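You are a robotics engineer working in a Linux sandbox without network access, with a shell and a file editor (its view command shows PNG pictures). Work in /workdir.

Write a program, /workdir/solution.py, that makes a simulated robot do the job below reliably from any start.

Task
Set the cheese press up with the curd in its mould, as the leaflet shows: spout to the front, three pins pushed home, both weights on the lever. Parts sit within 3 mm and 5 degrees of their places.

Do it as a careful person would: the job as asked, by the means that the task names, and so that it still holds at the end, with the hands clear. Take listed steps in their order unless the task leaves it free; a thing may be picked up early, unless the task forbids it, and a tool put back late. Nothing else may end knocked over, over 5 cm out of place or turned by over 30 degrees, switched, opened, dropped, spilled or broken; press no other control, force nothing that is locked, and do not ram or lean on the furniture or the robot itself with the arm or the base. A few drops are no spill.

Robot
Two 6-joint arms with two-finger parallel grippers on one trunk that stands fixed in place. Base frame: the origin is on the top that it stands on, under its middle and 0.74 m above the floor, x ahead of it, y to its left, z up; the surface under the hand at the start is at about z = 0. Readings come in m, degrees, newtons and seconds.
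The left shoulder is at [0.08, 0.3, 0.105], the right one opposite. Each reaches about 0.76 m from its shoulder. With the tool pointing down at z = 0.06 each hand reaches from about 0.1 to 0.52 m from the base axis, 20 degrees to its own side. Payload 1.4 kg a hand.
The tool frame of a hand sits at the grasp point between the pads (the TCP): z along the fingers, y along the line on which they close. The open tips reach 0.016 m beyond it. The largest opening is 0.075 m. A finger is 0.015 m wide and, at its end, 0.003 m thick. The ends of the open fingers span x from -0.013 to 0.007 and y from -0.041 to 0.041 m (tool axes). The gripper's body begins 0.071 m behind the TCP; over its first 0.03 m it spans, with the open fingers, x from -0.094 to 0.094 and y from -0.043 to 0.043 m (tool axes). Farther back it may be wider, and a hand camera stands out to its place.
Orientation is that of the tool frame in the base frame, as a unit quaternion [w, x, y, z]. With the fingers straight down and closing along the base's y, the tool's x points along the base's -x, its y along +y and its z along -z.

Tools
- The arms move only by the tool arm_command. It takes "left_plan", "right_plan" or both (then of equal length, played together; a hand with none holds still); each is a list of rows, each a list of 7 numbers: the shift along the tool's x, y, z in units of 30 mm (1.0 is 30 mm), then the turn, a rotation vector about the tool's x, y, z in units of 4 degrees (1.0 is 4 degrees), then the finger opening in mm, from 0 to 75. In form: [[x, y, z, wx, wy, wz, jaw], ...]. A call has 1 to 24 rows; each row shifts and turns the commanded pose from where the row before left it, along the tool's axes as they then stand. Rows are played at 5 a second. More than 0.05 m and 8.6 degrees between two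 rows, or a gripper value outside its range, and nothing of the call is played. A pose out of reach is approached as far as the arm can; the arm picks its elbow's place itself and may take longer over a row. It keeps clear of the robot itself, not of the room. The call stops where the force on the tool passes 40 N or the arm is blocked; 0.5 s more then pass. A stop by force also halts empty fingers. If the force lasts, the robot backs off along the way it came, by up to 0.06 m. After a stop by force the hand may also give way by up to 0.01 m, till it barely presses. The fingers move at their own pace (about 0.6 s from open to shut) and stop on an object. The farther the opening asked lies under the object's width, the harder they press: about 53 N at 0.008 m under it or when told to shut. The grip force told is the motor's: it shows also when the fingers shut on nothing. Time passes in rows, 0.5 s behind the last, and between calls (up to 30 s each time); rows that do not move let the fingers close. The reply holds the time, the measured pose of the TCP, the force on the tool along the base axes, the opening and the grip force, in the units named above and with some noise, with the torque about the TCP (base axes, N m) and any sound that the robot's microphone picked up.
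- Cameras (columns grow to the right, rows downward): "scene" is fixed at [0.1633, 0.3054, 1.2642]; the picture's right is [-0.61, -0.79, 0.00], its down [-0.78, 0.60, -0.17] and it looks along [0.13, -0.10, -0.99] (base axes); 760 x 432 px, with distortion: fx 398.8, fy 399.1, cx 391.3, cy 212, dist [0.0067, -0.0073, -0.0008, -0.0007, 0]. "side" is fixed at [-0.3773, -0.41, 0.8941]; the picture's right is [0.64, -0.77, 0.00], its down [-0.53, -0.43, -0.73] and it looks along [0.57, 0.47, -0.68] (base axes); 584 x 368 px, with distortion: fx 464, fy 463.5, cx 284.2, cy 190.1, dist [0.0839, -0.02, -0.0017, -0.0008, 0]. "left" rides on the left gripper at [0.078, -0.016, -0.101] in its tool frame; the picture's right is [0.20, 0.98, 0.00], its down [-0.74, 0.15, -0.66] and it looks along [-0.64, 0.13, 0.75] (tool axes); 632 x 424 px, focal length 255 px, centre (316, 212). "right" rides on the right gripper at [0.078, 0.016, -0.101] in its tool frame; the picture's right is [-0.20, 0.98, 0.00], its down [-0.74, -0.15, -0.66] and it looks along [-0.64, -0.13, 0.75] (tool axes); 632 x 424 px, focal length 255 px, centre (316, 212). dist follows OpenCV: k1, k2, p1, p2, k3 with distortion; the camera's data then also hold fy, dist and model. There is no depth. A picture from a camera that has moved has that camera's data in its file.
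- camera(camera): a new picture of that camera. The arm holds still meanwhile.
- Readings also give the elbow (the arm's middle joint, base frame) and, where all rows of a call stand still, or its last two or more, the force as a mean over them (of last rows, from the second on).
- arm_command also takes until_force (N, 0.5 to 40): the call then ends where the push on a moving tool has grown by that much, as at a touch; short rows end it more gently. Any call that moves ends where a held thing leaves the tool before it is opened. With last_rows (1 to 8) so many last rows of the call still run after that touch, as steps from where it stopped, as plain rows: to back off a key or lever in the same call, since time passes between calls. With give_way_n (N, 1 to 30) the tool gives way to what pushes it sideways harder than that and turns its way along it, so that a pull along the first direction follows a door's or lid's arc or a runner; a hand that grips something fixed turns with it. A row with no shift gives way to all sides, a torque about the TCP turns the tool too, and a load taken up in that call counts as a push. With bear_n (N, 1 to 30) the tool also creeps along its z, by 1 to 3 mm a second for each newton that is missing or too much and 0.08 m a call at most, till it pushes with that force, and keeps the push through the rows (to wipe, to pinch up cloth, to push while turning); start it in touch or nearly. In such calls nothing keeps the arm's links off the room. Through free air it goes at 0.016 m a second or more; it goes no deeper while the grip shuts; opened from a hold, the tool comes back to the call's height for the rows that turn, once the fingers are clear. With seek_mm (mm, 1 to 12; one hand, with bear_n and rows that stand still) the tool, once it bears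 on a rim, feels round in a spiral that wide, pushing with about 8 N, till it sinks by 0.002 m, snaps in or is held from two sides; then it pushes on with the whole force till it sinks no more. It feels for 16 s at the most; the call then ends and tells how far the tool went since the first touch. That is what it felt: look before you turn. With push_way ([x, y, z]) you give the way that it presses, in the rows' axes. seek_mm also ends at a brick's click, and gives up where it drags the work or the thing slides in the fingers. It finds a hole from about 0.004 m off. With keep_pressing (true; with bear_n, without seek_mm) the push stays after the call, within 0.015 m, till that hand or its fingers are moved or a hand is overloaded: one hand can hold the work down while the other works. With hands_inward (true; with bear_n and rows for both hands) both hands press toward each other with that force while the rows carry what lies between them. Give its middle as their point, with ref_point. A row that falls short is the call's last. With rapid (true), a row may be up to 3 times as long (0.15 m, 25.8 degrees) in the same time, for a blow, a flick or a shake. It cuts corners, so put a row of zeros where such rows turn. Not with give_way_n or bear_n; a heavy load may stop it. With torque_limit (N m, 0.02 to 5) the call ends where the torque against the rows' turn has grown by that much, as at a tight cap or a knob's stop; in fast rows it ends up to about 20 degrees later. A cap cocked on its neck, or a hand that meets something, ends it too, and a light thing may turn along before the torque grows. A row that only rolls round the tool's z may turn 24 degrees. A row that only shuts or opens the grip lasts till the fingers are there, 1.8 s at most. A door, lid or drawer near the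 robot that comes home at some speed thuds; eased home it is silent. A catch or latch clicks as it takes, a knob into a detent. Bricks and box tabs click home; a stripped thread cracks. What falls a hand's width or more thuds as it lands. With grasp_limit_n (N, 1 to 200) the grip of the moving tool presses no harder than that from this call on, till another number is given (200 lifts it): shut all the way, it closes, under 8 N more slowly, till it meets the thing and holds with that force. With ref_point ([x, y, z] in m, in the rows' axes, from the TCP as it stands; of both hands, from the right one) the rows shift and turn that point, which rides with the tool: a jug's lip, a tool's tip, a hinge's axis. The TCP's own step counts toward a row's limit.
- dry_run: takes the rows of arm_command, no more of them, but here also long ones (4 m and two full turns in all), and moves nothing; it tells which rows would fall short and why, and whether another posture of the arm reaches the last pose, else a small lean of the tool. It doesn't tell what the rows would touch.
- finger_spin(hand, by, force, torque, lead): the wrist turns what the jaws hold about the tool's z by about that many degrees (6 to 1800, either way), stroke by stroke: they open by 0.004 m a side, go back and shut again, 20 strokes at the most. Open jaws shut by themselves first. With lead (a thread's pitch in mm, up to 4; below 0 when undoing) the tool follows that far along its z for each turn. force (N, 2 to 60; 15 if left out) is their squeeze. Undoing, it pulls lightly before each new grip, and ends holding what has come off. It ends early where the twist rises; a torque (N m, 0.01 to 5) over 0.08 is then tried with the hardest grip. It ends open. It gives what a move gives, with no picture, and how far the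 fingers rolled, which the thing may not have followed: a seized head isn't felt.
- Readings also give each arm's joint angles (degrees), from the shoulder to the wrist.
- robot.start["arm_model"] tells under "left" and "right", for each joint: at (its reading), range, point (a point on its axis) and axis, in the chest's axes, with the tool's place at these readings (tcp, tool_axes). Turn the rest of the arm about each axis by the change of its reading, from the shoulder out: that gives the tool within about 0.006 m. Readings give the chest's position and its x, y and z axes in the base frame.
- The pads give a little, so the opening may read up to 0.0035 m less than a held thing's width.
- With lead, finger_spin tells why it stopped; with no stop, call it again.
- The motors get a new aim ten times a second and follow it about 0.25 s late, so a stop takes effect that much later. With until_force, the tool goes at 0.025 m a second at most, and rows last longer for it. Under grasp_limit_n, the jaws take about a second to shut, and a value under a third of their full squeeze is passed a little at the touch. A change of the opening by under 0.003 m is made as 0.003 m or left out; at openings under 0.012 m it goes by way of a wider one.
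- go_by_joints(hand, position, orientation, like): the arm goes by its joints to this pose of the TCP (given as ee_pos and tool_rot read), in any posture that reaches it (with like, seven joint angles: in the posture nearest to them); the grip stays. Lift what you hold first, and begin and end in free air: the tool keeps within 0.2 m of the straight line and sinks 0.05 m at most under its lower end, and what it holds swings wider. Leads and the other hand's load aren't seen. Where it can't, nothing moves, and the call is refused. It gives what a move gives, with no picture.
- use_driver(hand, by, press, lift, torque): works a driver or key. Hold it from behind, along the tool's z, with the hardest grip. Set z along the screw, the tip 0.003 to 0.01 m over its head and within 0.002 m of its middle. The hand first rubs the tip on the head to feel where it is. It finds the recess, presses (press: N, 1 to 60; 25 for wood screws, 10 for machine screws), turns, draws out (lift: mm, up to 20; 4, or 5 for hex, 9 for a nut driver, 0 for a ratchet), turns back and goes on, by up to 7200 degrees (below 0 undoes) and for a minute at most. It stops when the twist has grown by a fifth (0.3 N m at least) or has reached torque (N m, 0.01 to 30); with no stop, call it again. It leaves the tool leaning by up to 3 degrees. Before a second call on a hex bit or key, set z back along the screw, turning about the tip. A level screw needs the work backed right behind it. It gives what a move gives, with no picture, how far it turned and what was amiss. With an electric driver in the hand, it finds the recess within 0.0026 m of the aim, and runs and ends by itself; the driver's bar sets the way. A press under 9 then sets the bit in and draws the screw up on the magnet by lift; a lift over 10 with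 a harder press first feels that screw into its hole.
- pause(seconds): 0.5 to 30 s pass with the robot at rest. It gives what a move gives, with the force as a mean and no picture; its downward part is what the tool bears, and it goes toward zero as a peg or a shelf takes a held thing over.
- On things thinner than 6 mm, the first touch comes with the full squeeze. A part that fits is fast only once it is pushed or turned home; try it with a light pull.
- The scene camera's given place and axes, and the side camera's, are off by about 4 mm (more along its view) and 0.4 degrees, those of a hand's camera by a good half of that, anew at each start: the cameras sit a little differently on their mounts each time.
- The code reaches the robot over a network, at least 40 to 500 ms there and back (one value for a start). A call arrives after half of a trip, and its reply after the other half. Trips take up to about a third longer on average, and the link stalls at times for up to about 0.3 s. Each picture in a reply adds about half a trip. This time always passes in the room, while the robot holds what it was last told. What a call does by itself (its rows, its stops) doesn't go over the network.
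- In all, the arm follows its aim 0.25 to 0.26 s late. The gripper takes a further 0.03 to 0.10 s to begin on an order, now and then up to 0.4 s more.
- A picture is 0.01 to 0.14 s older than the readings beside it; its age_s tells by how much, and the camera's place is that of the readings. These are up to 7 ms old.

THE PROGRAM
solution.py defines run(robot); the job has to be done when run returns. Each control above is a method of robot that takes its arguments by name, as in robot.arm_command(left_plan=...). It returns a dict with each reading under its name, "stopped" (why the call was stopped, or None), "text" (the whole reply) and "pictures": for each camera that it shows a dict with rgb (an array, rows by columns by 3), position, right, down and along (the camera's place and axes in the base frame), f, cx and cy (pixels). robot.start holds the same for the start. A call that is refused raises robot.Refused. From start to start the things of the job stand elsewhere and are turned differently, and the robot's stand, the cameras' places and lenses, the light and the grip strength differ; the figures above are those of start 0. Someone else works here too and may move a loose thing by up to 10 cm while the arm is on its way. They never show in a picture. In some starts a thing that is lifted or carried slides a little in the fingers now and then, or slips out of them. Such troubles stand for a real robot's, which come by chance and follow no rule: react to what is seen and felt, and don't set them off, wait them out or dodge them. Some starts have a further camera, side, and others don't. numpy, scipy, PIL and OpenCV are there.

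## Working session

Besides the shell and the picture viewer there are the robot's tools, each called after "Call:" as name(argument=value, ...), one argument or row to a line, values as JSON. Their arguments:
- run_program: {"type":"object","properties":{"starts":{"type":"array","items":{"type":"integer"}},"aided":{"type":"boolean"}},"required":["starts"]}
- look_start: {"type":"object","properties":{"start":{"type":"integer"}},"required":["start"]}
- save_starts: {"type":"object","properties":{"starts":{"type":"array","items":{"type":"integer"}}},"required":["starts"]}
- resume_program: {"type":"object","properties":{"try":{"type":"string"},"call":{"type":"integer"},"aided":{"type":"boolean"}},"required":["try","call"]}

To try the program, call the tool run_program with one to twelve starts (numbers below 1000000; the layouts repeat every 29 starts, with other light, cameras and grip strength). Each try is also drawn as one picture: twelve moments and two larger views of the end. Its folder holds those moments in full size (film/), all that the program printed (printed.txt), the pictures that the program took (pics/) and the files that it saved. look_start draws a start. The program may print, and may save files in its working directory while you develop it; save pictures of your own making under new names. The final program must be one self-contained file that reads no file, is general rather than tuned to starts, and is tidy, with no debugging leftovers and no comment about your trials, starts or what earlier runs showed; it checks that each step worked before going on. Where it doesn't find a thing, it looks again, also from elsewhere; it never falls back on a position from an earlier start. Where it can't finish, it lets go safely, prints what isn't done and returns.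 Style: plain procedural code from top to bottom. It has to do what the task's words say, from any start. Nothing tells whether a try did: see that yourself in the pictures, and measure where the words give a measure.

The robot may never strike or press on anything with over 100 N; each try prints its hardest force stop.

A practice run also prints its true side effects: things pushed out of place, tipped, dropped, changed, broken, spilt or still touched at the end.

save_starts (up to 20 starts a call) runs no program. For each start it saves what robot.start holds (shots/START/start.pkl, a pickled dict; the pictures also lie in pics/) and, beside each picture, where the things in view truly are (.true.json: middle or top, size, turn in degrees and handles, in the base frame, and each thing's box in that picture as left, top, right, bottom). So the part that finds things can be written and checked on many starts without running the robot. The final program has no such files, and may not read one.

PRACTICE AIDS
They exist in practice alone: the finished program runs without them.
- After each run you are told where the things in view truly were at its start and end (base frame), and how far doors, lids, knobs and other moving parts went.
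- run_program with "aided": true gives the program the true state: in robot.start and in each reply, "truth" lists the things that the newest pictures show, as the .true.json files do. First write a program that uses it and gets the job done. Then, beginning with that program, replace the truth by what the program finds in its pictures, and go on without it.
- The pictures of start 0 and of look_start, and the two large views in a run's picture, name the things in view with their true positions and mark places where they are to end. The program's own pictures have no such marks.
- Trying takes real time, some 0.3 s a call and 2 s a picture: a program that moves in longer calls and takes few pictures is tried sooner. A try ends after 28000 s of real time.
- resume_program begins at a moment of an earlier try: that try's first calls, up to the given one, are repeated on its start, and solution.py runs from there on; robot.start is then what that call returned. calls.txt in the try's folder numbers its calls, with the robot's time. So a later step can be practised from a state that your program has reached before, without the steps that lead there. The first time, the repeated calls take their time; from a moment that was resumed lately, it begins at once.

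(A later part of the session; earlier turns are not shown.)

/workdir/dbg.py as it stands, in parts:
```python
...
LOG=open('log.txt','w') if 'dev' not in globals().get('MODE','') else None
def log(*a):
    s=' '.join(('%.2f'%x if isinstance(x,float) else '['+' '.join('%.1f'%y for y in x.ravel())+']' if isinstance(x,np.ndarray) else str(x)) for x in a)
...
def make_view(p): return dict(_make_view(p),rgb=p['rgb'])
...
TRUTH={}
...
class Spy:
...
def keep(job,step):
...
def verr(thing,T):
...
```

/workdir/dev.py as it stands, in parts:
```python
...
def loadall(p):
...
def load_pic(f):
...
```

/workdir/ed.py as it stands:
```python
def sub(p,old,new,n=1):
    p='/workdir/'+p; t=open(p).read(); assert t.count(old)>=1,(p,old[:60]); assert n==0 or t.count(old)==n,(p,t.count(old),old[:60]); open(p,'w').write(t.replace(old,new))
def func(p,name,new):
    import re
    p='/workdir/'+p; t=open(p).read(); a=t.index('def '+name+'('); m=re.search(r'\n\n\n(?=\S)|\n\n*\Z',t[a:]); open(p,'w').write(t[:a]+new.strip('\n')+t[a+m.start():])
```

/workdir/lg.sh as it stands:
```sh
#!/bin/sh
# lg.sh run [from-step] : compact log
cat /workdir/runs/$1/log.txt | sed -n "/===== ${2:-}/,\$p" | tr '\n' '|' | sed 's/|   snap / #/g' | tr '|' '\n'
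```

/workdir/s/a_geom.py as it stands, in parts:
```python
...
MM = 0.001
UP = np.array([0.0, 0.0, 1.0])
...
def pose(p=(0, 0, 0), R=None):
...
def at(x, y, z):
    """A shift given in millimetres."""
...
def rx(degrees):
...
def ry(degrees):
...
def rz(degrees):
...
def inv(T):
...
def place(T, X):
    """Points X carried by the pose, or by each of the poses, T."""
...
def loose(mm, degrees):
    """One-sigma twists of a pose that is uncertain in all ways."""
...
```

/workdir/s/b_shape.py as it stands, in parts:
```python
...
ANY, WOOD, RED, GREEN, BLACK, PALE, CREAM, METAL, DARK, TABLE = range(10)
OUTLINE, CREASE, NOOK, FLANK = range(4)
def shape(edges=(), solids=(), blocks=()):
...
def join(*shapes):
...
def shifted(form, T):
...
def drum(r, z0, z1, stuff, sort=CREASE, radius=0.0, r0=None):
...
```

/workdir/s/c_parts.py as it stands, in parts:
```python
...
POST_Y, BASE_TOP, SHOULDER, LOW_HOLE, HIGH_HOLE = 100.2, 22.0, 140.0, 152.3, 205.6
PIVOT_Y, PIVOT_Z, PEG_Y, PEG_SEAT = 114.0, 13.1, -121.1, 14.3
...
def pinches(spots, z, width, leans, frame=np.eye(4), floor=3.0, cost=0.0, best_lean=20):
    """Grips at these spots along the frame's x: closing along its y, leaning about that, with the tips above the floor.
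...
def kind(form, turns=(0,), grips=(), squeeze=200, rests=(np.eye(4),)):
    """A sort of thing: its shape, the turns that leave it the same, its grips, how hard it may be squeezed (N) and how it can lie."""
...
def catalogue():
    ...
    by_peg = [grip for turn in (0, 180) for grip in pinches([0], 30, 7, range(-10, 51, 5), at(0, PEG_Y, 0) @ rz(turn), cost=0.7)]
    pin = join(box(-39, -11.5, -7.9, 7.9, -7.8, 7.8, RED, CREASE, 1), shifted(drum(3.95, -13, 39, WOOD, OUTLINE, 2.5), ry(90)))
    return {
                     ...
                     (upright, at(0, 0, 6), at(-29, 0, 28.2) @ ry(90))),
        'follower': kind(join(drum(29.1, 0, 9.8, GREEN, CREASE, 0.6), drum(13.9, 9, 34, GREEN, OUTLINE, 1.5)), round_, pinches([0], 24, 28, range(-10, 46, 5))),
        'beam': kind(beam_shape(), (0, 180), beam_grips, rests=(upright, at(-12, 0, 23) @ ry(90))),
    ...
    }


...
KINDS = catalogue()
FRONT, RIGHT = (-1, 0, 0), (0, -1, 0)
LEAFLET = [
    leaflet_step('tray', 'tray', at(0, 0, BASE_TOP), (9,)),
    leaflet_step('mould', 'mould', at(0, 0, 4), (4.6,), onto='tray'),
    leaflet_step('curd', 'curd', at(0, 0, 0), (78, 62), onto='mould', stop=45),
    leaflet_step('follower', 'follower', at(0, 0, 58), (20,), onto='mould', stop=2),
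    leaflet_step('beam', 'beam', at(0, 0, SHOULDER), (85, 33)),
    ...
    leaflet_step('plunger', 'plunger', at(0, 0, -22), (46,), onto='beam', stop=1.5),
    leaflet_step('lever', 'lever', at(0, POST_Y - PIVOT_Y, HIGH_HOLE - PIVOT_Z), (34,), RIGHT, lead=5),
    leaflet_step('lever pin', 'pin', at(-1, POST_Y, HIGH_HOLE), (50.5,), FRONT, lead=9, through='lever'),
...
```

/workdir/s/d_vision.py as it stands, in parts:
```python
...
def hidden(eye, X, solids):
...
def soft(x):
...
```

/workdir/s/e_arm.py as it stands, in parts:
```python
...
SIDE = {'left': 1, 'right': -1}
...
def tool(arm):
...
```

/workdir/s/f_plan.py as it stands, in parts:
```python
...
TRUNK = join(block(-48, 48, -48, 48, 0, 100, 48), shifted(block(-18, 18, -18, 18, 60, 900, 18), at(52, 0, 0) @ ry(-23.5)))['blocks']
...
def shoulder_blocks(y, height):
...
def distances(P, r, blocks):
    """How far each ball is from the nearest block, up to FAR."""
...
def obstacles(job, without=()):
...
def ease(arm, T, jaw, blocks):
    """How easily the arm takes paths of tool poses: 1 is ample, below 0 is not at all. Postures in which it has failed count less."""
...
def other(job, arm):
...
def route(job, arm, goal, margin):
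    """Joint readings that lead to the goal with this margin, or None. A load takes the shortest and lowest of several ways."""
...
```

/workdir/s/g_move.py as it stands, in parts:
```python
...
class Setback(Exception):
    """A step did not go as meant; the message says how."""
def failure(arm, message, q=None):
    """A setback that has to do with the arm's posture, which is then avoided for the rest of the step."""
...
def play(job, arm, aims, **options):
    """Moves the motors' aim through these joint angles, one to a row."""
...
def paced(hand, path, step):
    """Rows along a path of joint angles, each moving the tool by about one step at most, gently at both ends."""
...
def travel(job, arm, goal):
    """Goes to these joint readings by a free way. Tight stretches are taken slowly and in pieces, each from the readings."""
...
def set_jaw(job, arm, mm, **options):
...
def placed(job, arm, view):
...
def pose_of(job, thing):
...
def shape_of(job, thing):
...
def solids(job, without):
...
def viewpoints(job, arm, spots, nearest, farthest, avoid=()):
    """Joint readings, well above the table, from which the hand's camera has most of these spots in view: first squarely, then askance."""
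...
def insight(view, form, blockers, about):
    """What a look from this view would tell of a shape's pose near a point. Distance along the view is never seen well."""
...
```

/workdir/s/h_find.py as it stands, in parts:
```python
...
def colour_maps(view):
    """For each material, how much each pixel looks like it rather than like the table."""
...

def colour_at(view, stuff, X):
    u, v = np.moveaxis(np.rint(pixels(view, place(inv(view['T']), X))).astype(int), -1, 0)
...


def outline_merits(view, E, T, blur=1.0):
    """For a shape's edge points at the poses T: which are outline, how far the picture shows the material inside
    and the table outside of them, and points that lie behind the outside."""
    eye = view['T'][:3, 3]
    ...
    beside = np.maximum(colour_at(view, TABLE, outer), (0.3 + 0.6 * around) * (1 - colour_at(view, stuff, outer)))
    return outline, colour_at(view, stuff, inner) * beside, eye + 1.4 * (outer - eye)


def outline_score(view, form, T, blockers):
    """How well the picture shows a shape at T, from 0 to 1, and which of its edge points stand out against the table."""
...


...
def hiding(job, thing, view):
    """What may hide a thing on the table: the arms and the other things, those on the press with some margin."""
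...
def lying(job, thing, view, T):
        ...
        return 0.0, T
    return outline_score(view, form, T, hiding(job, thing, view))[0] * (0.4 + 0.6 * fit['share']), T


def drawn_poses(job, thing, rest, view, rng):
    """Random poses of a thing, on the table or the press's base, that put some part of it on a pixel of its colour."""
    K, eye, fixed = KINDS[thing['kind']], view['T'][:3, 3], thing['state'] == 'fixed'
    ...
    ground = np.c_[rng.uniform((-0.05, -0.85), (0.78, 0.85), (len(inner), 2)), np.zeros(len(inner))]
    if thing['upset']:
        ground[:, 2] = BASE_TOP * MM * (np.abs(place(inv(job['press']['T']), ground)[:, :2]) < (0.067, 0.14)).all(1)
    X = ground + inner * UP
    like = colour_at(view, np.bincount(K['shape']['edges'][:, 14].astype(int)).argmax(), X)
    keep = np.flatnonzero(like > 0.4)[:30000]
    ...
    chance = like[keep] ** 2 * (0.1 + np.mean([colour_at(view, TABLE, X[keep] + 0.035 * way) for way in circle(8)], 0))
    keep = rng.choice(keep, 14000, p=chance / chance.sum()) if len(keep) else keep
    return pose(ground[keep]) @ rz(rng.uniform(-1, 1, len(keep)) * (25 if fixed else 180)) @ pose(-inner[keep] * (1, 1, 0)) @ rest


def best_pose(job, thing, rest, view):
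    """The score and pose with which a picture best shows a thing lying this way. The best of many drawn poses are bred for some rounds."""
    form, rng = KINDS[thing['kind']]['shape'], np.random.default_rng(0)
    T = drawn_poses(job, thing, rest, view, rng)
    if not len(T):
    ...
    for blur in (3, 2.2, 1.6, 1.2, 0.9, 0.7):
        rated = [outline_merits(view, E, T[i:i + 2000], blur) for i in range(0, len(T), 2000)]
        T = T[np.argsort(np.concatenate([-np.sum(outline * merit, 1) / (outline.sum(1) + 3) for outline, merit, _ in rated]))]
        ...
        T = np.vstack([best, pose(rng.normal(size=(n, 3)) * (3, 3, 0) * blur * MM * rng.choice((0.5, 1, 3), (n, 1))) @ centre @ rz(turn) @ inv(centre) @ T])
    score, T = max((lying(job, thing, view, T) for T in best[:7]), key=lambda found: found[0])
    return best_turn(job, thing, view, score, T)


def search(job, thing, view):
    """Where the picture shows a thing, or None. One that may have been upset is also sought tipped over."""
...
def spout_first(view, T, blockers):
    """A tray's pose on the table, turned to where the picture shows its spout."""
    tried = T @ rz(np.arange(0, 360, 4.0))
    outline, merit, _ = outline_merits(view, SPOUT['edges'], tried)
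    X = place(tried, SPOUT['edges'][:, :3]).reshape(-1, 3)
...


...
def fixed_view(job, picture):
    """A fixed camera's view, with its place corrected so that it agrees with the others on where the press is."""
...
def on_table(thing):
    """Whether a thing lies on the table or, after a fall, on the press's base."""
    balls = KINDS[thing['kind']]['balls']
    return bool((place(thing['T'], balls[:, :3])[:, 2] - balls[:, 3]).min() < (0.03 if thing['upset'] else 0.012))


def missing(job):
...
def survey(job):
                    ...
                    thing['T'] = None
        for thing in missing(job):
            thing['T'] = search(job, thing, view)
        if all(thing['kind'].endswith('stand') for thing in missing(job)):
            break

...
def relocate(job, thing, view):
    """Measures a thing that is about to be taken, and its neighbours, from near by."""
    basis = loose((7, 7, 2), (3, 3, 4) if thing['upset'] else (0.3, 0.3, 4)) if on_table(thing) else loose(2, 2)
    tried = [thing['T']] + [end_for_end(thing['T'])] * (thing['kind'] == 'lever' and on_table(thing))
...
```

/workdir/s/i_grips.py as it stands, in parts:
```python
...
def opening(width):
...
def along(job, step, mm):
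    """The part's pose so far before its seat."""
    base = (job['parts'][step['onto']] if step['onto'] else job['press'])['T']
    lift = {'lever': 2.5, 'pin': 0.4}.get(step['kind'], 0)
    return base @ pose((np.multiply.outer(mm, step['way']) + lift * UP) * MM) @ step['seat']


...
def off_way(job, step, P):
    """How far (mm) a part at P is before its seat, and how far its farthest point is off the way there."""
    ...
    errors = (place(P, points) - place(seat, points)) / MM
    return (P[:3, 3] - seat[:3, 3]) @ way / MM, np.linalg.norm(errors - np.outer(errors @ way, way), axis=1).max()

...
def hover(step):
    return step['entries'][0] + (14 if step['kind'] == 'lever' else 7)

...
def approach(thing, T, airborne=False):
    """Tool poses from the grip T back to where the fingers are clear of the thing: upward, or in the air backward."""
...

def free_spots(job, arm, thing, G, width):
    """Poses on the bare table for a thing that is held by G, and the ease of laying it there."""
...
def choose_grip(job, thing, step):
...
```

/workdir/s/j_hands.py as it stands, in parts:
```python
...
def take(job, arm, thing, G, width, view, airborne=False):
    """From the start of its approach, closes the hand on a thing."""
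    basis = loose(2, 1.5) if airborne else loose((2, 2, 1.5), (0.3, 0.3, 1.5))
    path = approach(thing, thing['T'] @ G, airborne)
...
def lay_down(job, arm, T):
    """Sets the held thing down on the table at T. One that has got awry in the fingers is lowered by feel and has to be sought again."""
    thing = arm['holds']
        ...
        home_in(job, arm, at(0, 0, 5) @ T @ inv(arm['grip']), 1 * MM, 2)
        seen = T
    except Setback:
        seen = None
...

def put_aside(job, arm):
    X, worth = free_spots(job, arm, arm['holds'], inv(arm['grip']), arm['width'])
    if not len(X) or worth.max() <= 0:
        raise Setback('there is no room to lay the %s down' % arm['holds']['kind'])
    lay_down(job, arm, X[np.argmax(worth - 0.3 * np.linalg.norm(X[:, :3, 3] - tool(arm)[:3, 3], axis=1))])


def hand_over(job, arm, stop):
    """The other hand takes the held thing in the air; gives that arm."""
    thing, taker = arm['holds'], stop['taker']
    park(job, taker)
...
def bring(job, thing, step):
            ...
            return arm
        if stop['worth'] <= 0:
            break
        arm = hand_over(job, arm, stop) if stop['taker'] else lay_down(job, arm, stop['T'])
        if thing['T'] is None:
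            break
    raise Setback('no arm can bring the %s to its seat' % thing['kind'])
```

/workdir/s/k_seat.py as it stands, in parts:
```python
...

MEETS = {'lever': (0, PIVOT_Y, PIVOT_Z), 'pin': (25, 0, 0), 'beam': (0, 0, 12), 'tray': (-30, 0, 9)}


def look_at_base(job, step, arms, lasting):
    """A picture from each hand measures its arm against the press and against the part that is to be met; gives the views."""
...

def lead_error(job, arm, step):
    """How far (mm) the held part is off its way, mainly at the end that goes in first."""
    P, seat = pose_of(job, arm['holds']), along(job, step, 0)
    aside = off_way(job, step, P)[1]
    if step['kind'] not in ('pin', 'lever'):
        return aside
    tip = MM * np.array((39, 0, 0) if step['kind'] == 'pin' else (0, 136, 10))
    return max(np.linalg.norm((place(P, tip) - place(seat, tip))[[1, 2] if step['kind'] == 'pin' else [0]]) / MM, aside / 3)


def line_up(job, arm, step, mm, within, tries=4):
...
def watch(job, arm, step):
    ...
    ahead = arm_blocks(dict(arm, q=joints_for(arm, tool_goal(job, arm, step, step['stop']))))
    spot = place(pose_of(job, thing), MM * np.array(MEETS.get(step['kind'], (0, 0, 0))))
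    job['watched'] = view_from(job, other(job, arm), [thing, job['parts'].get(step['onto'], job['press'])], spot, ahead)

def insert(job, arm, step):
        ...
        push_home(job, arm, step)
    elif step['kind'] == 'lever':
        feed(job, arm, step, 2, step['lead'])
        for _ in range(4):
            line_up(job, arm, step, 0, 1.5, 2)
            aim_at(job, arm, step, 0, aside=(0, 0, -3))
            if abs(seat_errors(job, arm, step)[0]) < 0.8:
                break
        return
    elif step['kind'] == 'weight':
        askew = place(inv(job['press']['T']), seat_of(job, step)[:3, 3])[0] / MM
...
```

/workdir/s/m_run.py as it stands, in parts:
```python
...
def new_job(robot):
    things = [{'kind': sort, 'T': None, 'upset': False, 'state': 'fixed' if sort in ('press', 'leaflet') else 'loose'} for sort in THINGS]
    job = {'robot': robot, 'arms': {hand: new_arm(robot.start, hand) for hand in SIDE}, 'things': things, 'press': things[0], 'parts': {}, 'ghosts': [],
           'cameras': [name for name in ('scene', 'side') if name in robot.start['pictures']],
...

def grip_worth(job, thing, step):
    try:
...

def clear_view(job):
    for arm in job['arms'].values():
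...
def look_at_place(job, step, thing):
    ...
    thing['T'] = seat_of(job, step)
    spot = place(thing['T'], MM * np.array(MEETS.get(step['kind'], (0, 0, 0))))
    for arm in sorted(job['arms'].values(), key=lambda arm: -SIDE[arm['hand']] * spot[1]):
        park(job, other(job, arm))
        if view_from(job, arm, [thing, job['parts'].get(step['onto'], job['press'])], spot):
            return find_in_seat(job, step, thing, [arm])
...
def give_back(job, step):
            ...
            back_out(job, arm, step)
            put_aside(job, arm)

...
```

```bash
cd /workdir && export OMP_NUM_THREADS=1 && cat > /tmp/e.py <<'E'
from ed import *
sub('s/c_parts.py',"HIGH_HOLE - PIVOT_Z), (34,), RIGHT, lead=5)","HIGH_HOLE - PIVOT_Z), (32.5,), lead=5)")
sub('s/c_parts.py',"FRONT, RIGHT = (-1, 0, 0), (0, -1, 0)","FRONT = (-1, 0, 0)\nMEETS = {'lever': (0, PIVOT_Y, PIVOT_Z), 'pin': (25, 0, 0), 'beam': (0, 0, 12), 'tray': (-30, 0, 9)}")
sub('s/k_seat.py',"\nMEETS = {'lever': (0, PIVOT_Y, PIVOT_Z), 'pin': (25, 0, 0), 'beam': (0, 0, 12), 'tray': (-30, 0, 9)}\n\n","")
sub('s/i_grips.py',"""    lift = {'lever': 2.5, 'pin': 0.4}.get(step['kind'], 0)
    return base @ pose((np.multiply.outer(mm, step['way']) + lift * UP) * MM) @ step['seat']
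""","""    return base @ pose((np.multiply.outer(mm, step['way']) + 0.4 * UP * (step['kind'] == 'pin')) * MM) @ step['seat']


def meeting_point(step, P):
    \"\"\"Where a part at P meets its seat.\"\"\"
    return place(P, MM * np.array(MEETS.get(step['kind'], (0, 0, 0))))
""")
sub('s/i_grips.py',"return (P[:3, 3] - seat[:3, 3]) @ way / MM,","return (meeting_point(step, P) - meeting_point(step, seat)) @ way / MM,")
sub('s/i_grips.py',"(14 if step['kind'] == 'lever' else 7)","(11 if step['kind'] == 'lever' else 7)")
sub('s/k_seat.py',"    spot = place(pose_of(job, thing), MM * np.array(MEETS.get(step['kind'], (0, 0, 0))))\n","")
sub('s/k_seat.py',"job['watched'] = view_from(job, other(job, arm), [thing, job['parts'].get(step['onto'], job['press'])], spot, ahead)","job['watched'] = view_from(job, other(job, arm), step, thing, ahead)")
sub('s/m_run.py',"    spot = place(thing['T'], MM * np.array(MEETS.get(step['kind'], (0, 0, 0))))\n","")
sub('s/m_run.py',"key=lambda arm: -SIDE[arm['hand']] * spot[1]","key=lambda arm: -SIDE[arm['hand']] * meeting_point(step, thing['T'])[1]")
sub('s/m_run.py',"view_from(job, arm, [thing, job['parts'].get(step['onto'], job['press'])], spot)","view_from(job, arm, step, thing)")
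func('s/g_move.py','view_from','''
def view_from(job, arm, step, thing, avoid=()):
    """Takes the hand to where its camera best adds to what the other one shows of a part and its seat. Tells whether it got there."""
    spot, rated, mate = meeting_point(step, pose_of(job, thing)), [], other(job, arm)
    q = viewpoints(job, arm, spot[None], 0.12, 0.4, avoid)[:120]
    forms = [(shape_of(job, subject), solids(job, subject)) for subject in (thing, job['parts'].get(step['onto'], job['press']))]
    known = [np.eye(6) + 0.3 * insight(placed(job, mate, dict(mate['lens'])), *form, spot) * bool(mate['holds']) for form in forms]
    matters = np.r_[1.4 - 0.8 * np.abs(step['way']) + (3 * (step['kind'] == 'lever'), 0, 0), 0.8, 0.8, 0.8]
    for joints in q:
        view = placed(job, dict(arm, q=joints), dict(arm['lens']))
        doubts = sum(np.diag(inv(before + insight(view, *form, spot))) for form, before in zip(forms, known))
        rated.append(doubts @ matters + np.abs(joints - arm['q']).max() / 600)
    for best in np.argsort(rated)[:4]:
        if route(job, arm, q[best], 20 * MM) is not None:
            log('view from', arm['hand'], len(q), rated[best])
            travel(job, arm, q[best])
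            return True
    return False
''')
func('s/k_seat.py','lead_error','''
def lead_error(job, arm, step):
    """How far (mm) the held part is off its way, mainly at the end that goes in first."""
    P = pose_of(job, arm['holds'])
    aside = off_way(job, step, P)[1]
    if step['kind'] not in ('pin', 'lever'):
        return aside
    tip, matters = ((39, 0, 0), (0, 1, 1)) if step['kind'] == 'pin' else ((0, PIVOT_Y, 5), (1, 0.6, 0))
    return max(np.linalg.norm((place(P, MM * np.array(tip)) - place(along(job, step, 0), MM * np.array(tip))) * matters) / MM, aside / 3)
''')
sub('s/k_seat.py',"""    elif step['kind'] == 'lever':
        feed(job, arm, step, 2, step['lead'])
        for _ in range(4):
            line_up(job, arm, step, 0, 1.5, 2)
            aim_at(job, arm, step, 0, aside=(0, 0, -3))
            if abs(seat_errors(job, arm, step)[0]) < 0.8:
                break
        return
""","""    elif step['kind'] == 'lever':
        feed(job, arm, step, 5, step['lead'])
        line_up(job, arm, step, 3, 0.7)
        feed(job, arm, step, -0.5, 2)
        return
""")
E
PYTHONPATH=. python3 /tmp/e.py; grep -n "def inv" -A3 s/a_geom.py; sed -i "s/job\['robot'\]=Spy(robot); CMD.update(cmd)/job['robot']=Spy(robot); CMD.update(cmd)\n    for a in job['arms'].values(): a.setdefault('mate',[])/" res.sh; ./res.sh 034_start20 lever lever_pin
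```

```text
59:def inv(T):
60-    return np.linalg.inv(T)
61-
62-
resume call 548
```

Call:
resume_program(
  try="034_start20",
  call=548,
  aided=true,
)

```text
start 20: the program ran to its end; ended at 1325 s after 122 calls; force stops 0; side effects: none; picture: runs/035_start20/film.png
truly, at the start (base frame, m): steel whey tray middle [0.185, 0.618, 0.009], turned 35.0 degrees; white cheese mould middle [0.215, 0.379, 0.039], turned -68.0 degrees; fresh curd middle [0.414, 0.43, 0.035], turned 27.0 degrees; green follower middle [0.496, 0.211, 0.017], turned 4.0 degrees; oak cross beam middle [0.111, 0.038, 0.012], turned 89.0 degrees; red press pin middle [0.286, 0.046, 0.008], turned -82.0 degrees; red press pin middle [0.268, -0.024, 0.008], turned -115.0 degrees; red press pin middle [0.335, -0.074, 0.008], turned -85.0 degrees; beech plunger middle [0.153, 0.23, 0.037], turned -99.0 degrees; ash lever middle [0.446, -0.094, 0.028], turned -82.0 degrees; iron press weight middle [0.173, -0.187, 0.009], turned -60.0 degrees; iron press weight middle [0.29, -0.174, 0.009], turned -54.0 degrees; curd stand middle [0.397, 0.451, 0.003], turned -82.0 degrees; plunger stand middle [0.233, 0.235, 0.013], turned -90.0 degrees; cheese press leaflet middle [0.577, 0.55, 0.133], turned -87.0 degrees
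truly, at the end (base frame, m): steel whey tray middle [0.344, 0.22, 0.031], turned -91.0 degrees; white cheese mould middle [0.358, 0.22, 0.065], turned -136.0 degrees; fresh curd middle [0.359, 0.219, 0.055], turned -2.0 degrees; green follower middle [0.357, 0.22, 0.101], turned 27.0 degrees; oak cross beam middle [0.359, 0.219, 0.152], turned -90.0 degrees; red press pin middle [0.356, 0.32, 0.205], turned -90.0 degrees; red press pin middle [0.346, 0.12, 0.152], turned -90.0 degrees; red press pin middle [0.346, 0.32, 0.152], turned -90.0 degrees; beech plunger middle [0.358, 0.219, 0.155], turned -144.0 degrees; ash lever middle [0.358, 0.206, 0.219], turned -90.0 degrees; iron press weight middle [0.173, -0.187, 0.009], turned -60.0 degrees; iron press weight middle [0.29, -0.174, 0.009], turned -54.0 degrees; separator disc middle [0.163, -0.776, 0.013], turned -90.0 degrees; separator disc middle [0.255, -0.776, 0.013], turned -90.0 degrees; separator disc middle [0.163, -0.869, 0.013], turned -90.0 degrees; separator disc middle [0.255, -0.869, 0.013], turned -90.0 degrees
```

```bash
cd /workdir && ./lg.sh 035_start20 'lever$' | sed '/===== lever pin/q' | grep -v "^sight" | sed 's/\[[^]]*\] E/E/' | cut -c1-110 | tail -n +8
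```

```text
shut 13.20 55.00 [-1.1 -0.3 -0.2 -0.2 0.3 -0.0]
in hand 0.90 44 13.20 E[1.7 2.6 -1.5 y0.7] #2
stop -1.00 0.62 False
travel right 28.00 7 44 0
in hand 0.92 45 13.20 E[2.0 1.8 -1.8 y0.4] #3
withdraw 1 [12.7 13.3 14.5 24.5]
grip lever left 0.63 False 40.00 [-7.1 -121.1 38.4]
travel right 28.00 2 78 0
travel left 28.00 9 107 0
found 0.99 218 E[0.8 0.3 -1.4 y0.5] #4
near 0.87 381 E[1.4 -1.5 -3.0 y0.3]
shut 6.90 55.00 [-0.3 0.8 1.5 0.0 -0.5 0.2]
in hand 0.92 176 6.90 E[1.0 -0.7 -1.2 y0.5] #5
travel left 28.00 7 41 6
in hand 0.97 171 6.90 E[-0.2 1.9 -1.2 y0.3] #6
view from right 3 2.43
travel right 28.00 2 123 0
in hand 0.91 236 6.90 E[-0.8 1.7 -0.8 y0.5] #7 #8
in hand 0.90 234 6.90 E[-0.8 1.5 -0.2 y0.1] #9 #10
line up 35.71 1.29 0.43
feed 25.71 26.04 1.26 [-0.6 1.1 0.0 -0.0 -0.1 -0.2] [0.6 -1.7 0.7] None
feed 23.50 23.48 1.11 [-0.6 0.9 0.0 -0.0 -0.2 -0.2] [-0.5 -1.8 0.9] None
in hand 0.91 243 6.90 E[-0.5 1.6 0.5 y0.2] #11 #12
entered 24.30 1.01
feed 14.30 14.74 1.33 [-0.5 1.2 0.2 -0.1 -0.2 -0.1] [0.7 -1.4 0.2] None
feed 5 4.67 1.29 [-0.2 1.3 0.2 -0.1 -0.2 -0.1] [1.6 -0.4 -0.1] None
in hand 0.95 228 6.90 E[-0.2 1.3 0.3 y0.5] #13 #14
line up 3.18 0.70 0.35
feed -0.50 -1.25 0.56 [0.5 -0.1 0.5 -0.1 0.2 0.1] [1.0 -1.9 1.5] None
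in hand 0.94 217 6.90 E[-1.0 1.2 1.0 y0.5] #15 #16
release -0.02 0.78
withdraw 253 [12.2 13.4 18.8 29.9]
seated lever [113.7] 0.84 0.39 E[0.1 1.4 0.6 y0.7] #17 #18
===== lever pin
```

```bash
cd /workdir && export OMP_NUM_THREADS=1 && python3 - <<'E'
import cv2,numpy as np
P='runs/034_start2/pics/'
def lab(f): return cv2.cvtColor(cv2.GaussianBlur(cv2.imread(P+f)[...,::-1].astype(np.float32)/255,(0,0),0.6),cv2.COLOR_RGB2Lab)
a,b=lab('005_scene.png'),lab('222_scene.png')
d=np.linalg.norm((a-b)*(0.5,1,1),axis=2); print(np.percentile(d,[50,90,97]))
im=np.clip(d*12,0,255).astype(np.uint8)
cv2.imwrite('v/a.png',np.hstack([cv2.imread(P+'222_scene.png'),cv2.cvtColor(im,cv2.COLOR_GRAY2BGR)]))
E
```

```text
[0.3904736  0.87966824 3.2315247 ]
```

View /workdir/v/a.png

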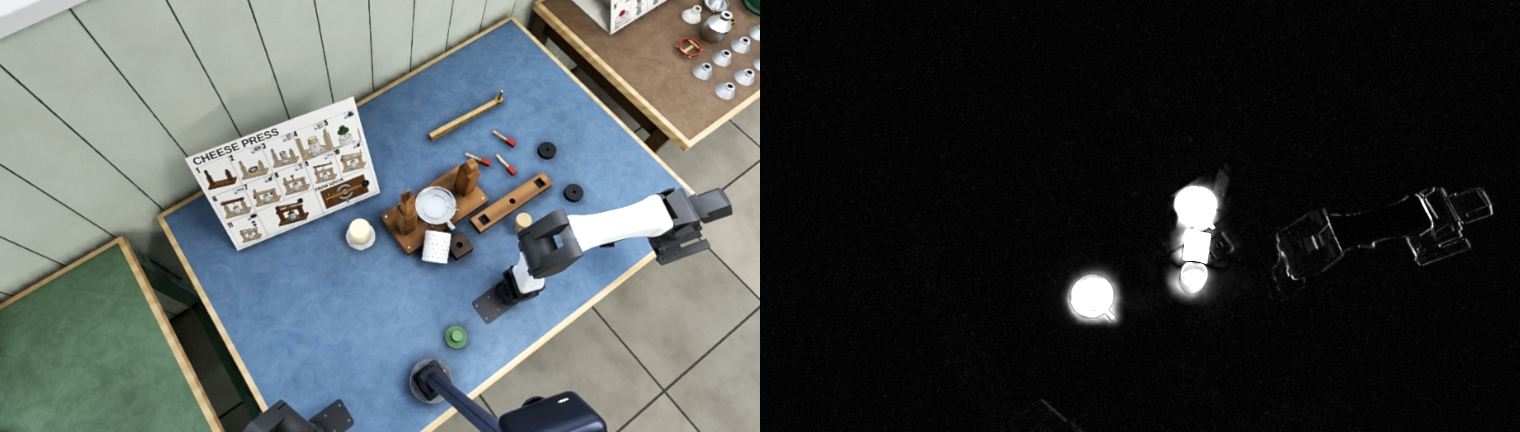

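```bash
cd /workdir && export OMP_NUM_THREADS=1 && cat > /tmp/e.py <<'E'
from ed import *
H='s/h_find.py'
sub(H,'''def colour_at(view''','''def only_news(view, first):
    """A fixed camera's view in which all that still looks as in its first picture counts as table."""
    new = soft((np.linalg.norm((view['lab'] - first) * (0.5, 1, 1), axis=2) - 8) / 6)
    maps = colour_maps(view) * new
    maps[TABLE] = np.maximum(colour_maps(view)[TABLE], 1 - new)
    return dict(view, maps=maps)


def colour_at(view''')
sub(H,"and the table outside of them, and points that lie behind the outside.","and the table outside of them, and the rays to the outside.")
sub(H,"* beside, eye + 1.4 * (outer - eye)","* beside, outer - eye")
func(H,'outline_score','''
def outline_score(view, form, T, blockers, depth=1.4):
    """How well the picture shows a shape at T, from 0 to 1, and which of its edge points stand out against the table.
    Points do not count where a blocker is in front of them or, up to the given share of their distance, behind them."""
    counted, merit, rays = outline_merits(view, form['edges'], T)
    eye = view['T'][:3, 3]
    counted &= ~hidden(eye, eye + 1.4 * rays, shifted(form, T)['solids'])
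    shown = counted & ~hidden(eye, eye + depth * rays, blockers)
    return merit[shown].sum() / max(shown.sum(), 0.45 * counted.sum(), 1), counted
''')
sub(H,"    return outline_score(view, form, T, hiding(job, thing, view))[0] * (0.4 + 0.6 * fit['share']), T",
"""    score = max(outline_score(view, form, T, hiding(job, thing, view), depth)[0] for depth in (1.4, 0.99)[:1 + thing['upset']])
    return score * (0.4 + 0.6 * fit['share']), T


def ground_map(job, thing):
    \"\"\"The height of what a thing that has fallen may lie on, in cells of 3 mm.\"\"\"
    cells = np.moveaxis(np.mgrid[-100:300, -300:300, 0:1], 0, -1)[:, :, 0] * 3 * MM
    heights = np.zeros(cells.shape[:2])
    for B, half, corner in obstacles(job, [thing]) * thing['upset']:
        top = B[2, 3] + np.abs(B[2, :3]) @ half
        if top < 0.065:
            heights = np.maximum(heights, top * (distances(cells + B[2, 3] * UP, 0.0, [(B, half, corner)]) < 0))
    return heights


def ground_at(heights, X):
    i, j = np.moveaxis(np.clip(np.rint(X[..., :2] / (3 * MM)).astype(int) + (100, 300), 0, (399, 599)), -1, 0)
    return heights[i, j]


def let_down(sort, T, heights):
    \"\"\"The poses T, raised or lowered until the things touch the ground.\"\"\"
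    E = KINDS[sort]['shape']['edges']
    E = E[::len(E) // 120 + 1]
    X, under = place(T, E[:, :3]), E[:, 12] * np.sqrt(np.maximum(1 - (T[:, 2, :3] @ E[:, 3:6].T) ** 2, 0))
    return pose(np.outer((ground_at(heights, X) + under - X[..., 2]).max(1), UP)) @ T


def settled(sort, T, heights):
    \"\"\"How things at the poses T come to lie where the ground is uneven: on top of it, and tipped as far as that lowers their middle.\"\"\"
    if not heights.any():
        return T
    balls, lowered, T = KINDS[sort]['balls'], let_down(sort, T, heights), T.copy()
    middle, propped = np.average(balls[:, :3], 0, balls[:, 3] ** 3), lowered[:, 2, 3] > T[:, 2, 3] + 2 * MM
    P = lowered[propped]
    for tilt in (rz(bearing) @ rx(step) @ rz(-bearing) for step in (16, 12, 6, 3, 1.5) for bearing in range(0, 360, 45)):
        centre = pose(place(P, middle))
        tried = let_down(sort, centre @ tilt @ inv(centre) @ P, heights)
        lower = place(tried, middle)[:, 2] < centre[:, 2, 3] - 0.2 * MM
        P[lower] = tried[lower]
    T[propped] = P
    return T""")
sub(H,'''def drawn_poses(job, thing, rest, view, rng):
    """Random poses of a thing, on the table or the press's base, that''','''def drawn_poses(job, thing, rest, view, heights, rng):
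    """Random poses of a thing on the table that''')
sub(H,"""    if thing['upset']:
        ground[:, 2] = BASE_TOP * MM * (np.abs(place(inv(job['press']['T']), ground)[:, :2]) < (0.067, 0.14)).all(1)
    X = ground + inner * UP
""","""    X = ground + np.outer(inner[:, 2] + ground_at(heights, ground), UP)
""")
sub(H,"rng.choice(keep, 14000, p","rng.choice(keep, 5000 if thing['upset'] else 14000, p")
sub(H,"""    form, rng = KINDS[thing['kind']]['shape'], np.random.default_rng(0)
    T = drawn_poses(job, thing, rest, view, rng)""","""    form, heights, rng = KINDS[thing['kind']]['shape'], ground_map(job, thing), np.random.default_rng(0)
    T = drawn_poses(job, thing, rest, view, heights, rng)""")
sub(H,"outline_merits(view, E, T[i:i + 2000], blur)","outline_merits(view, E, settled(thing['kind'], T[i:i + 2000], heights), blur)")
sub(H,"for T in best[:7])","for T in settled(thing['kind'], best[:7], heights))")
sub(H,"    tried = T @ rz(np.arange(0, 360, 4.0))\n    outline, merit, _","    tried = T @ rz(np.arange(0, 360, 4.0))\n    outline, merit, _")
sub(H,"(0.03 if thing['upset'] else 0.012)","(0.05 if thing['upset'] else 0.012)")
sub(H,"or, after a fall, on the press's base.","or, after a fall, on something low.")
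sub(H,"""        for thing in missing(job):
            thing['T'] = search(job, thing, view)
""","""        first = job['first pictures'].setdefault(name, view['lab'])
        for thing in missing(job):
            if thing['upset']:
                thing['T'] = search(job, thing, only_news(view, first))
            if thing['T'] is None:
                thing['T'] = search(job, thing, view)
""")
sub('s/m_run.py',"'ghosts': [],","'ghosts': [], 'first pictures': {},")
sub(H,"loose((7, 7, 2), (3, 3, 4) if thing['upset'] else (0.3, 0.3, 4)) if on_table(thing) else loose(2, 2)","loose(2, 2) if not on_table(thing) else loose((7, 7, 4), 4) if thing['upset'] else loose((7, 7, 2), (0.3, 0.3, 4))")
sub('s/j_hands.py',"loose(2, 1.5) if airborne else","loose(2, 1.5) if airborne or thing['upset'] else")
E
PYTHONPATH=. python3 /tmp/e.py; grep -n "def load_pic" -A10 dev.py; cat > /tmp/t.py <<'E'
exec(open('dev.py').read())
R=loadall('runs/034_start2/route.pkl'); job=[r for r in R if r[0]>135][0][1]
for a in job['arms'].values(): a['q']=PARK
th=[t for t in job['things'] if t['kind']=='mould'][0]; th.update(T=None,upset=True,state='loose'); job['ghosts']=[]
P='runs/034_start2/pics/'
for cam,a,b in (('scene',5,222),('side',6,223)):
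  try:
    first=make_view(load_pic(P+'%03d_%s'%(a,cam)))['lab']; v=fixed_view(job,load_pic(P+'%03d_%s'%(b,cam)))
  except Exception as e: print(e); continue
  for view in (only_news(v,first),v):
    t=time.time(); T=search(job,th,view); print(None if T is None else (place(T,(0,0,.039)),T[:3,2]),time.time()-t)
E
ls runs/034_start2/pics | grep side.png | head -4 | tr '\n' ' '; python3 /tmp/t.py
```

```text
46:def load_pic(f):
47-    p=json.load(open(f[:-4]+'.json')); p['rgb']=cv2.imread(f)[...,::-1].copy(); return p
48-def load_job(run,step):
49-    job=pickle.load(open(f'/workdir/runs/{run}/job_{step}.pkl','rb'))[0]; return job
000_side.png 006_side.png 161_side.png 171_side.png [Errno 2] No such file or directory: 'runs/034_start2/pics/005_s.json'
[Errno 2] No such file or directory: 'runs/034_start2/pics/006_.json'
```

```bash
cd /workdir && export OMP_NUM_THREADS=1 && sed -i "s/%03d_%s'/%03d_%s.png'/g; s/6,223/6,171/" /tmp/t.py && sed -i 's/^def log(\*a):/def log(*a):/' dbg.py && grep -n "log" dev.py | head -3; python3 /tmp/t.py
```

```text
search mould [30.5 81.4] [286.2 -230.5 53.0]
(array([ 0.26, -0.2 ,  0.04]), array([-0.7 ,  0.66, -0.28])) 5.188099145889282
search mould [33.2 -5.0] [393.0 -51.1 57.3]
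None 4.566441059112549
search mould [40.8 75.4] [283.2 -236.6 49.5]
(array([ 0.26, -0.21,  0.04]), array([-0.6 ,  0.77, -0.23])) 6.4262566566467285
search mould [36.8 59.3] [629.6 -252.6 33.0]
(array([ 0.62, -0.29,  0.03]), array([-0.19, -0.98, -0.  ])) 5.115806579589844
```

```bash
cd /workdir && export OMP_NUM_THREADS=1 && cat > /tmp/e.py <<'E'
from ed import *
H='s/h_find.py'
sub(H,"            if thing['T'] is None:\n                thing['T'] = search(job, thing, view)\n","            if thing['T'] is None and (name == 'scene' or not thing['upset']):\n                thing['T'] = search(job, thing, view)\n")
C='s/c_parts.py'
sub(C,"""'follower': kind(join(drum(29.1, 0, 9.8, GREEN, CREASE, 0.6), drum(13.9, 9, 34, GREEN, OUTLINE, 1.5)), round_, pinches([0], 24, 28, range(-10, 46, 5))),""",
"""'follower': kind(join(drum(29.1, 0, 9.8, GREEN, CREASE, 0.6), drum(13.9, 9, 34, GREEN, OUTLINE, 1.5)), round_, pinches([0], 24, 28, range(-10, 46, 5)) + by_disc,
                         rests=(upright, at(-9, 0, 29.6) @ ry(122), at(0, 0, 34) @ ry(180))),""")
sub(C,"    pin = join(box","    by_disc = pinches([0], 5, 58, [s * lean for s in (1, -1) for lean in range(90, 151, 15)], floor=-99, best_lean=0)\n    pin = join(box")
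sub(C,"MEETS = {","OTHER_END_UP = {'mould': at(0, 0, 78) @ ry(180), 'curd': at(0, 0, 58) @ ry(180), 'beam': at(0, 0, 24) @ ry(180)}\nMEETS = {")
I='s/i_grips.py'
func(I,'free_spots','''
def free_spots(job, arm, thing, G, width, tilt=0):
    """Poses on the bare table for a thing that is held by G, tilted by so many degrees, and the ease of laying it there."""
    K, rng = KINDS[thing['kind']], np.random.default_rng(2)
    X = pose(rng.uniform((0.14, -0.42, 0), (0.52, 0.42, 0), (2500, 3)) + job['press']['T'][:3, 3] * (0, 1, 0)) @ rz(rng.uniform(0, 360, 2500))
    X = let_down(thing['kind'], X @ ry(tilt) @ rz(rng.uniform(0, 360, 2500)), np.zeros((400, 600))) if tilt else X @ K['rests'][0]
    blocks = obstacles(job, [thing])
    robot = TRUNK + shoulder_blocks(300, 165) + shoulder_blocks(-300, 165)
    P, r = place(X, K['balls'][:, :3]), K['balls'][:, 3]
    X = X[(distances(P, r, blocks).min(1) > (22 + 15 * (tilt > 0)) * MM) & (distances(P, r, robot).min(1) > 38 * MM)][:500]
    return X, ease(arm, approach(thing, X @ G), opening(width), blocks)
''')
J='s/j_hands.py'
func(J,'put_aside','''
def put_aside(job, arm):
    """Lays the held thing down, as upright as the grip allows. From a slant it is left to right itself."""
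    for tilt in (0, 15, 28, 42, 56, 90, 120):
        X, worth = free_spots(job, arm, arm['holds'], inv(arm['grip']), arm['width'], tilt)
        if len(X) and worth.max() > 0.2:
            log('aside', tilt, worth.max())
            return lay_down(job, arm, X[np.argmax(worth - 0.3 * np.linalg.norm(X[:, :3, 3] - tool(arm)[:3, 3], axis=1))])
    raise Setback('there is no room to lay the %s down' % arm['holds']['kind'])
''')
sub(J,"        seen = T\n","        seen = T if T[2, 2] > 0.99 else None\n")
sub(J,"One that has got awry in the fingers is lowered by feel and has to be sought again.","One that is tilted or awry in the fingers has to be sought again.")
sub(J,"""        if stop['worth'] <= 0:
            break
        arm = hand_over(job, arm, stop) if stop['taker'] else lay_down(job, arm, stop['T'])
        if thing['T'] is None:
            break
""","""        arm = put_aside(job, arm) if stop['worth'] <= 0 else hand_over(job, arm, stop) if stop['taker'] else lay_down(job, arm, stop['T'])
        if thing['T'] is None:
            raise Setback('the %s had to be put down to be taken anew' % thing['kind'])
""")
sub(J,"""    for _ in range(4):
        choice = choose_grip(job, thing, step)
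""","""    if thing['kind'] in OTHER_END_UP and abs(thing['T'][2, 2]) < 0.7:
        worth, T = grip_worth(job, thing, step), thing['T']
        thing['T'] = T @ OTHER_END_UP[thing['kind']]
        thing['T'] = thing['T'] if grip_worth(job, thing, step) > worth else T
    for _ in range(4):
        choice = choose_grip(job, thing, step)
""")
t=open('/workdir/s/m_run.py').read(); a=t.index('def grip_worth'); b=t.index('def clear_view'); g=t[a:b]; open('/workdir/s/m_run.py','w').write(t[:a]+t[b:])
open('/workdir/'+I,'a').write(g)
E
PYTHONPATH=. python3 /tmp/e.py; tail -c 600 s/i_grips.py; cat > drop.py <<'E'


import random
DROPPED=set(); RND=random.Random()
_travel=travel
def travel(job,arm,goal):
    th=arm['holds']
    if th and STEP[0] not in DROPPED and not other(job,arm)['holds'] and RND.random()<DROP.get(th['kind'],0):
        DROPPED.add(STEP[0]); path=route(job,arm,goal,20*MM)
        if path is not None:
            rows=paced(arm['hand'],path,0.02); n=max(int(len(rows)*RND.uniform(0.05,0.9)),2); arm['aim']=arm['q']
            play(job,arm,rows[:n-1]); log('DROP',th['kind'],tool(arm)[:3,3]*1e3)
            arm['jaw']=min(arm['gap']+14,75); play(job,arm,rows[n-1:n]); set_jaw(job,arm,arm['jaw']); set_jaw(job,arm,0); set_jaw(job,arm,0)
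            raise failure(arm,'the arm was stopped: test drop',goal)
    return _travel(job,arm,goal)
_search=search
def search(job,thing,view):
    T=_search(job,thing,view)
    if thing['upset']:
        c=[t for t in TRUTH.get('now',[]) if t['name'].split()[-1]==thing['kind']]
        log('  upset', '' if T is None else verr(thing,T)+' up %.0f'%np.degrees(np.arccos(T[2,2])), [np.round(np.array(t['centre'])*1e3).astype(int).tolist() for t in c])
    return T
def run(robot):
    job,step=new_job(Spy(robot)),LEAFLET[0]; RND.seed(int(abs(robot.start['left_ee_pos'][0])*1e5)+int(robot.start['pictures']['scene']['rgb'].sum()))
    get_bearings(job)
    for step in LEAFLET:
        if (step['onto'] and step['onto'] not in job['parts']) or (step['name'] in('plunger','lever','lever pin') and not all(s['name'] in job['parts'] for s in LEAFLET[:LEAFLET.index(step)])): continue
        log('=====', step['name']); keep(job, step)
        try:
            arms=do_step(job,step)
            if step['onto']=='mould': keep_seated(job,LEAFLET[1],arms)
        except Setback as e:
            print('Stopped',e); clear_hands(job,step)
    clear_hands(job,step)
    print('Not done:',[s['name'] for s in LEAFLET if s['name'] not in job['parts']])
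DROP={k:0.5 for k in KINDS}
E
./mk.sh; python3 p3.py 0 2
```

```text
choice in order[:2] + order[2:120:9]:
        if choice['lift'] > best['worth']:
            stop = best_stop(job, choice['arm'], thing, squared(thing, choice['G']), choice['width'], table)
            best = max(best, dict(choice, worth=min(stop['worth'], choice['lift']), stop=stop), key=lambda c: c['worth'])
        if best['worth'] > 0.55:
            break
    return best if best['worth'] > 0 else order[0]


def grip_worth(job, thing, step):
    try:
        choice = choose_grip(job, thing, step)
    except Setback:
        return -9
    return choice['worth'] - 0.3 * ('stop' in choice)


0 yp0.12: tray l0.7 moul l1.0 curd l1.0 foll l1.0 beam r0.7 pin l0.6 pin r0.6 plun l1.0 leve r0.6 pin l0.6 weig r0.7 weig l0.7 2
2 yp-0.28: tray r0.7 moul r1.0 curd r1.0 foll r1.0 beam r0.4*AIR pin r0.6 pin r0.6 plun r1.0 leve r0.6 pin r0.6 weig r0.7 weig r0.7 5
```

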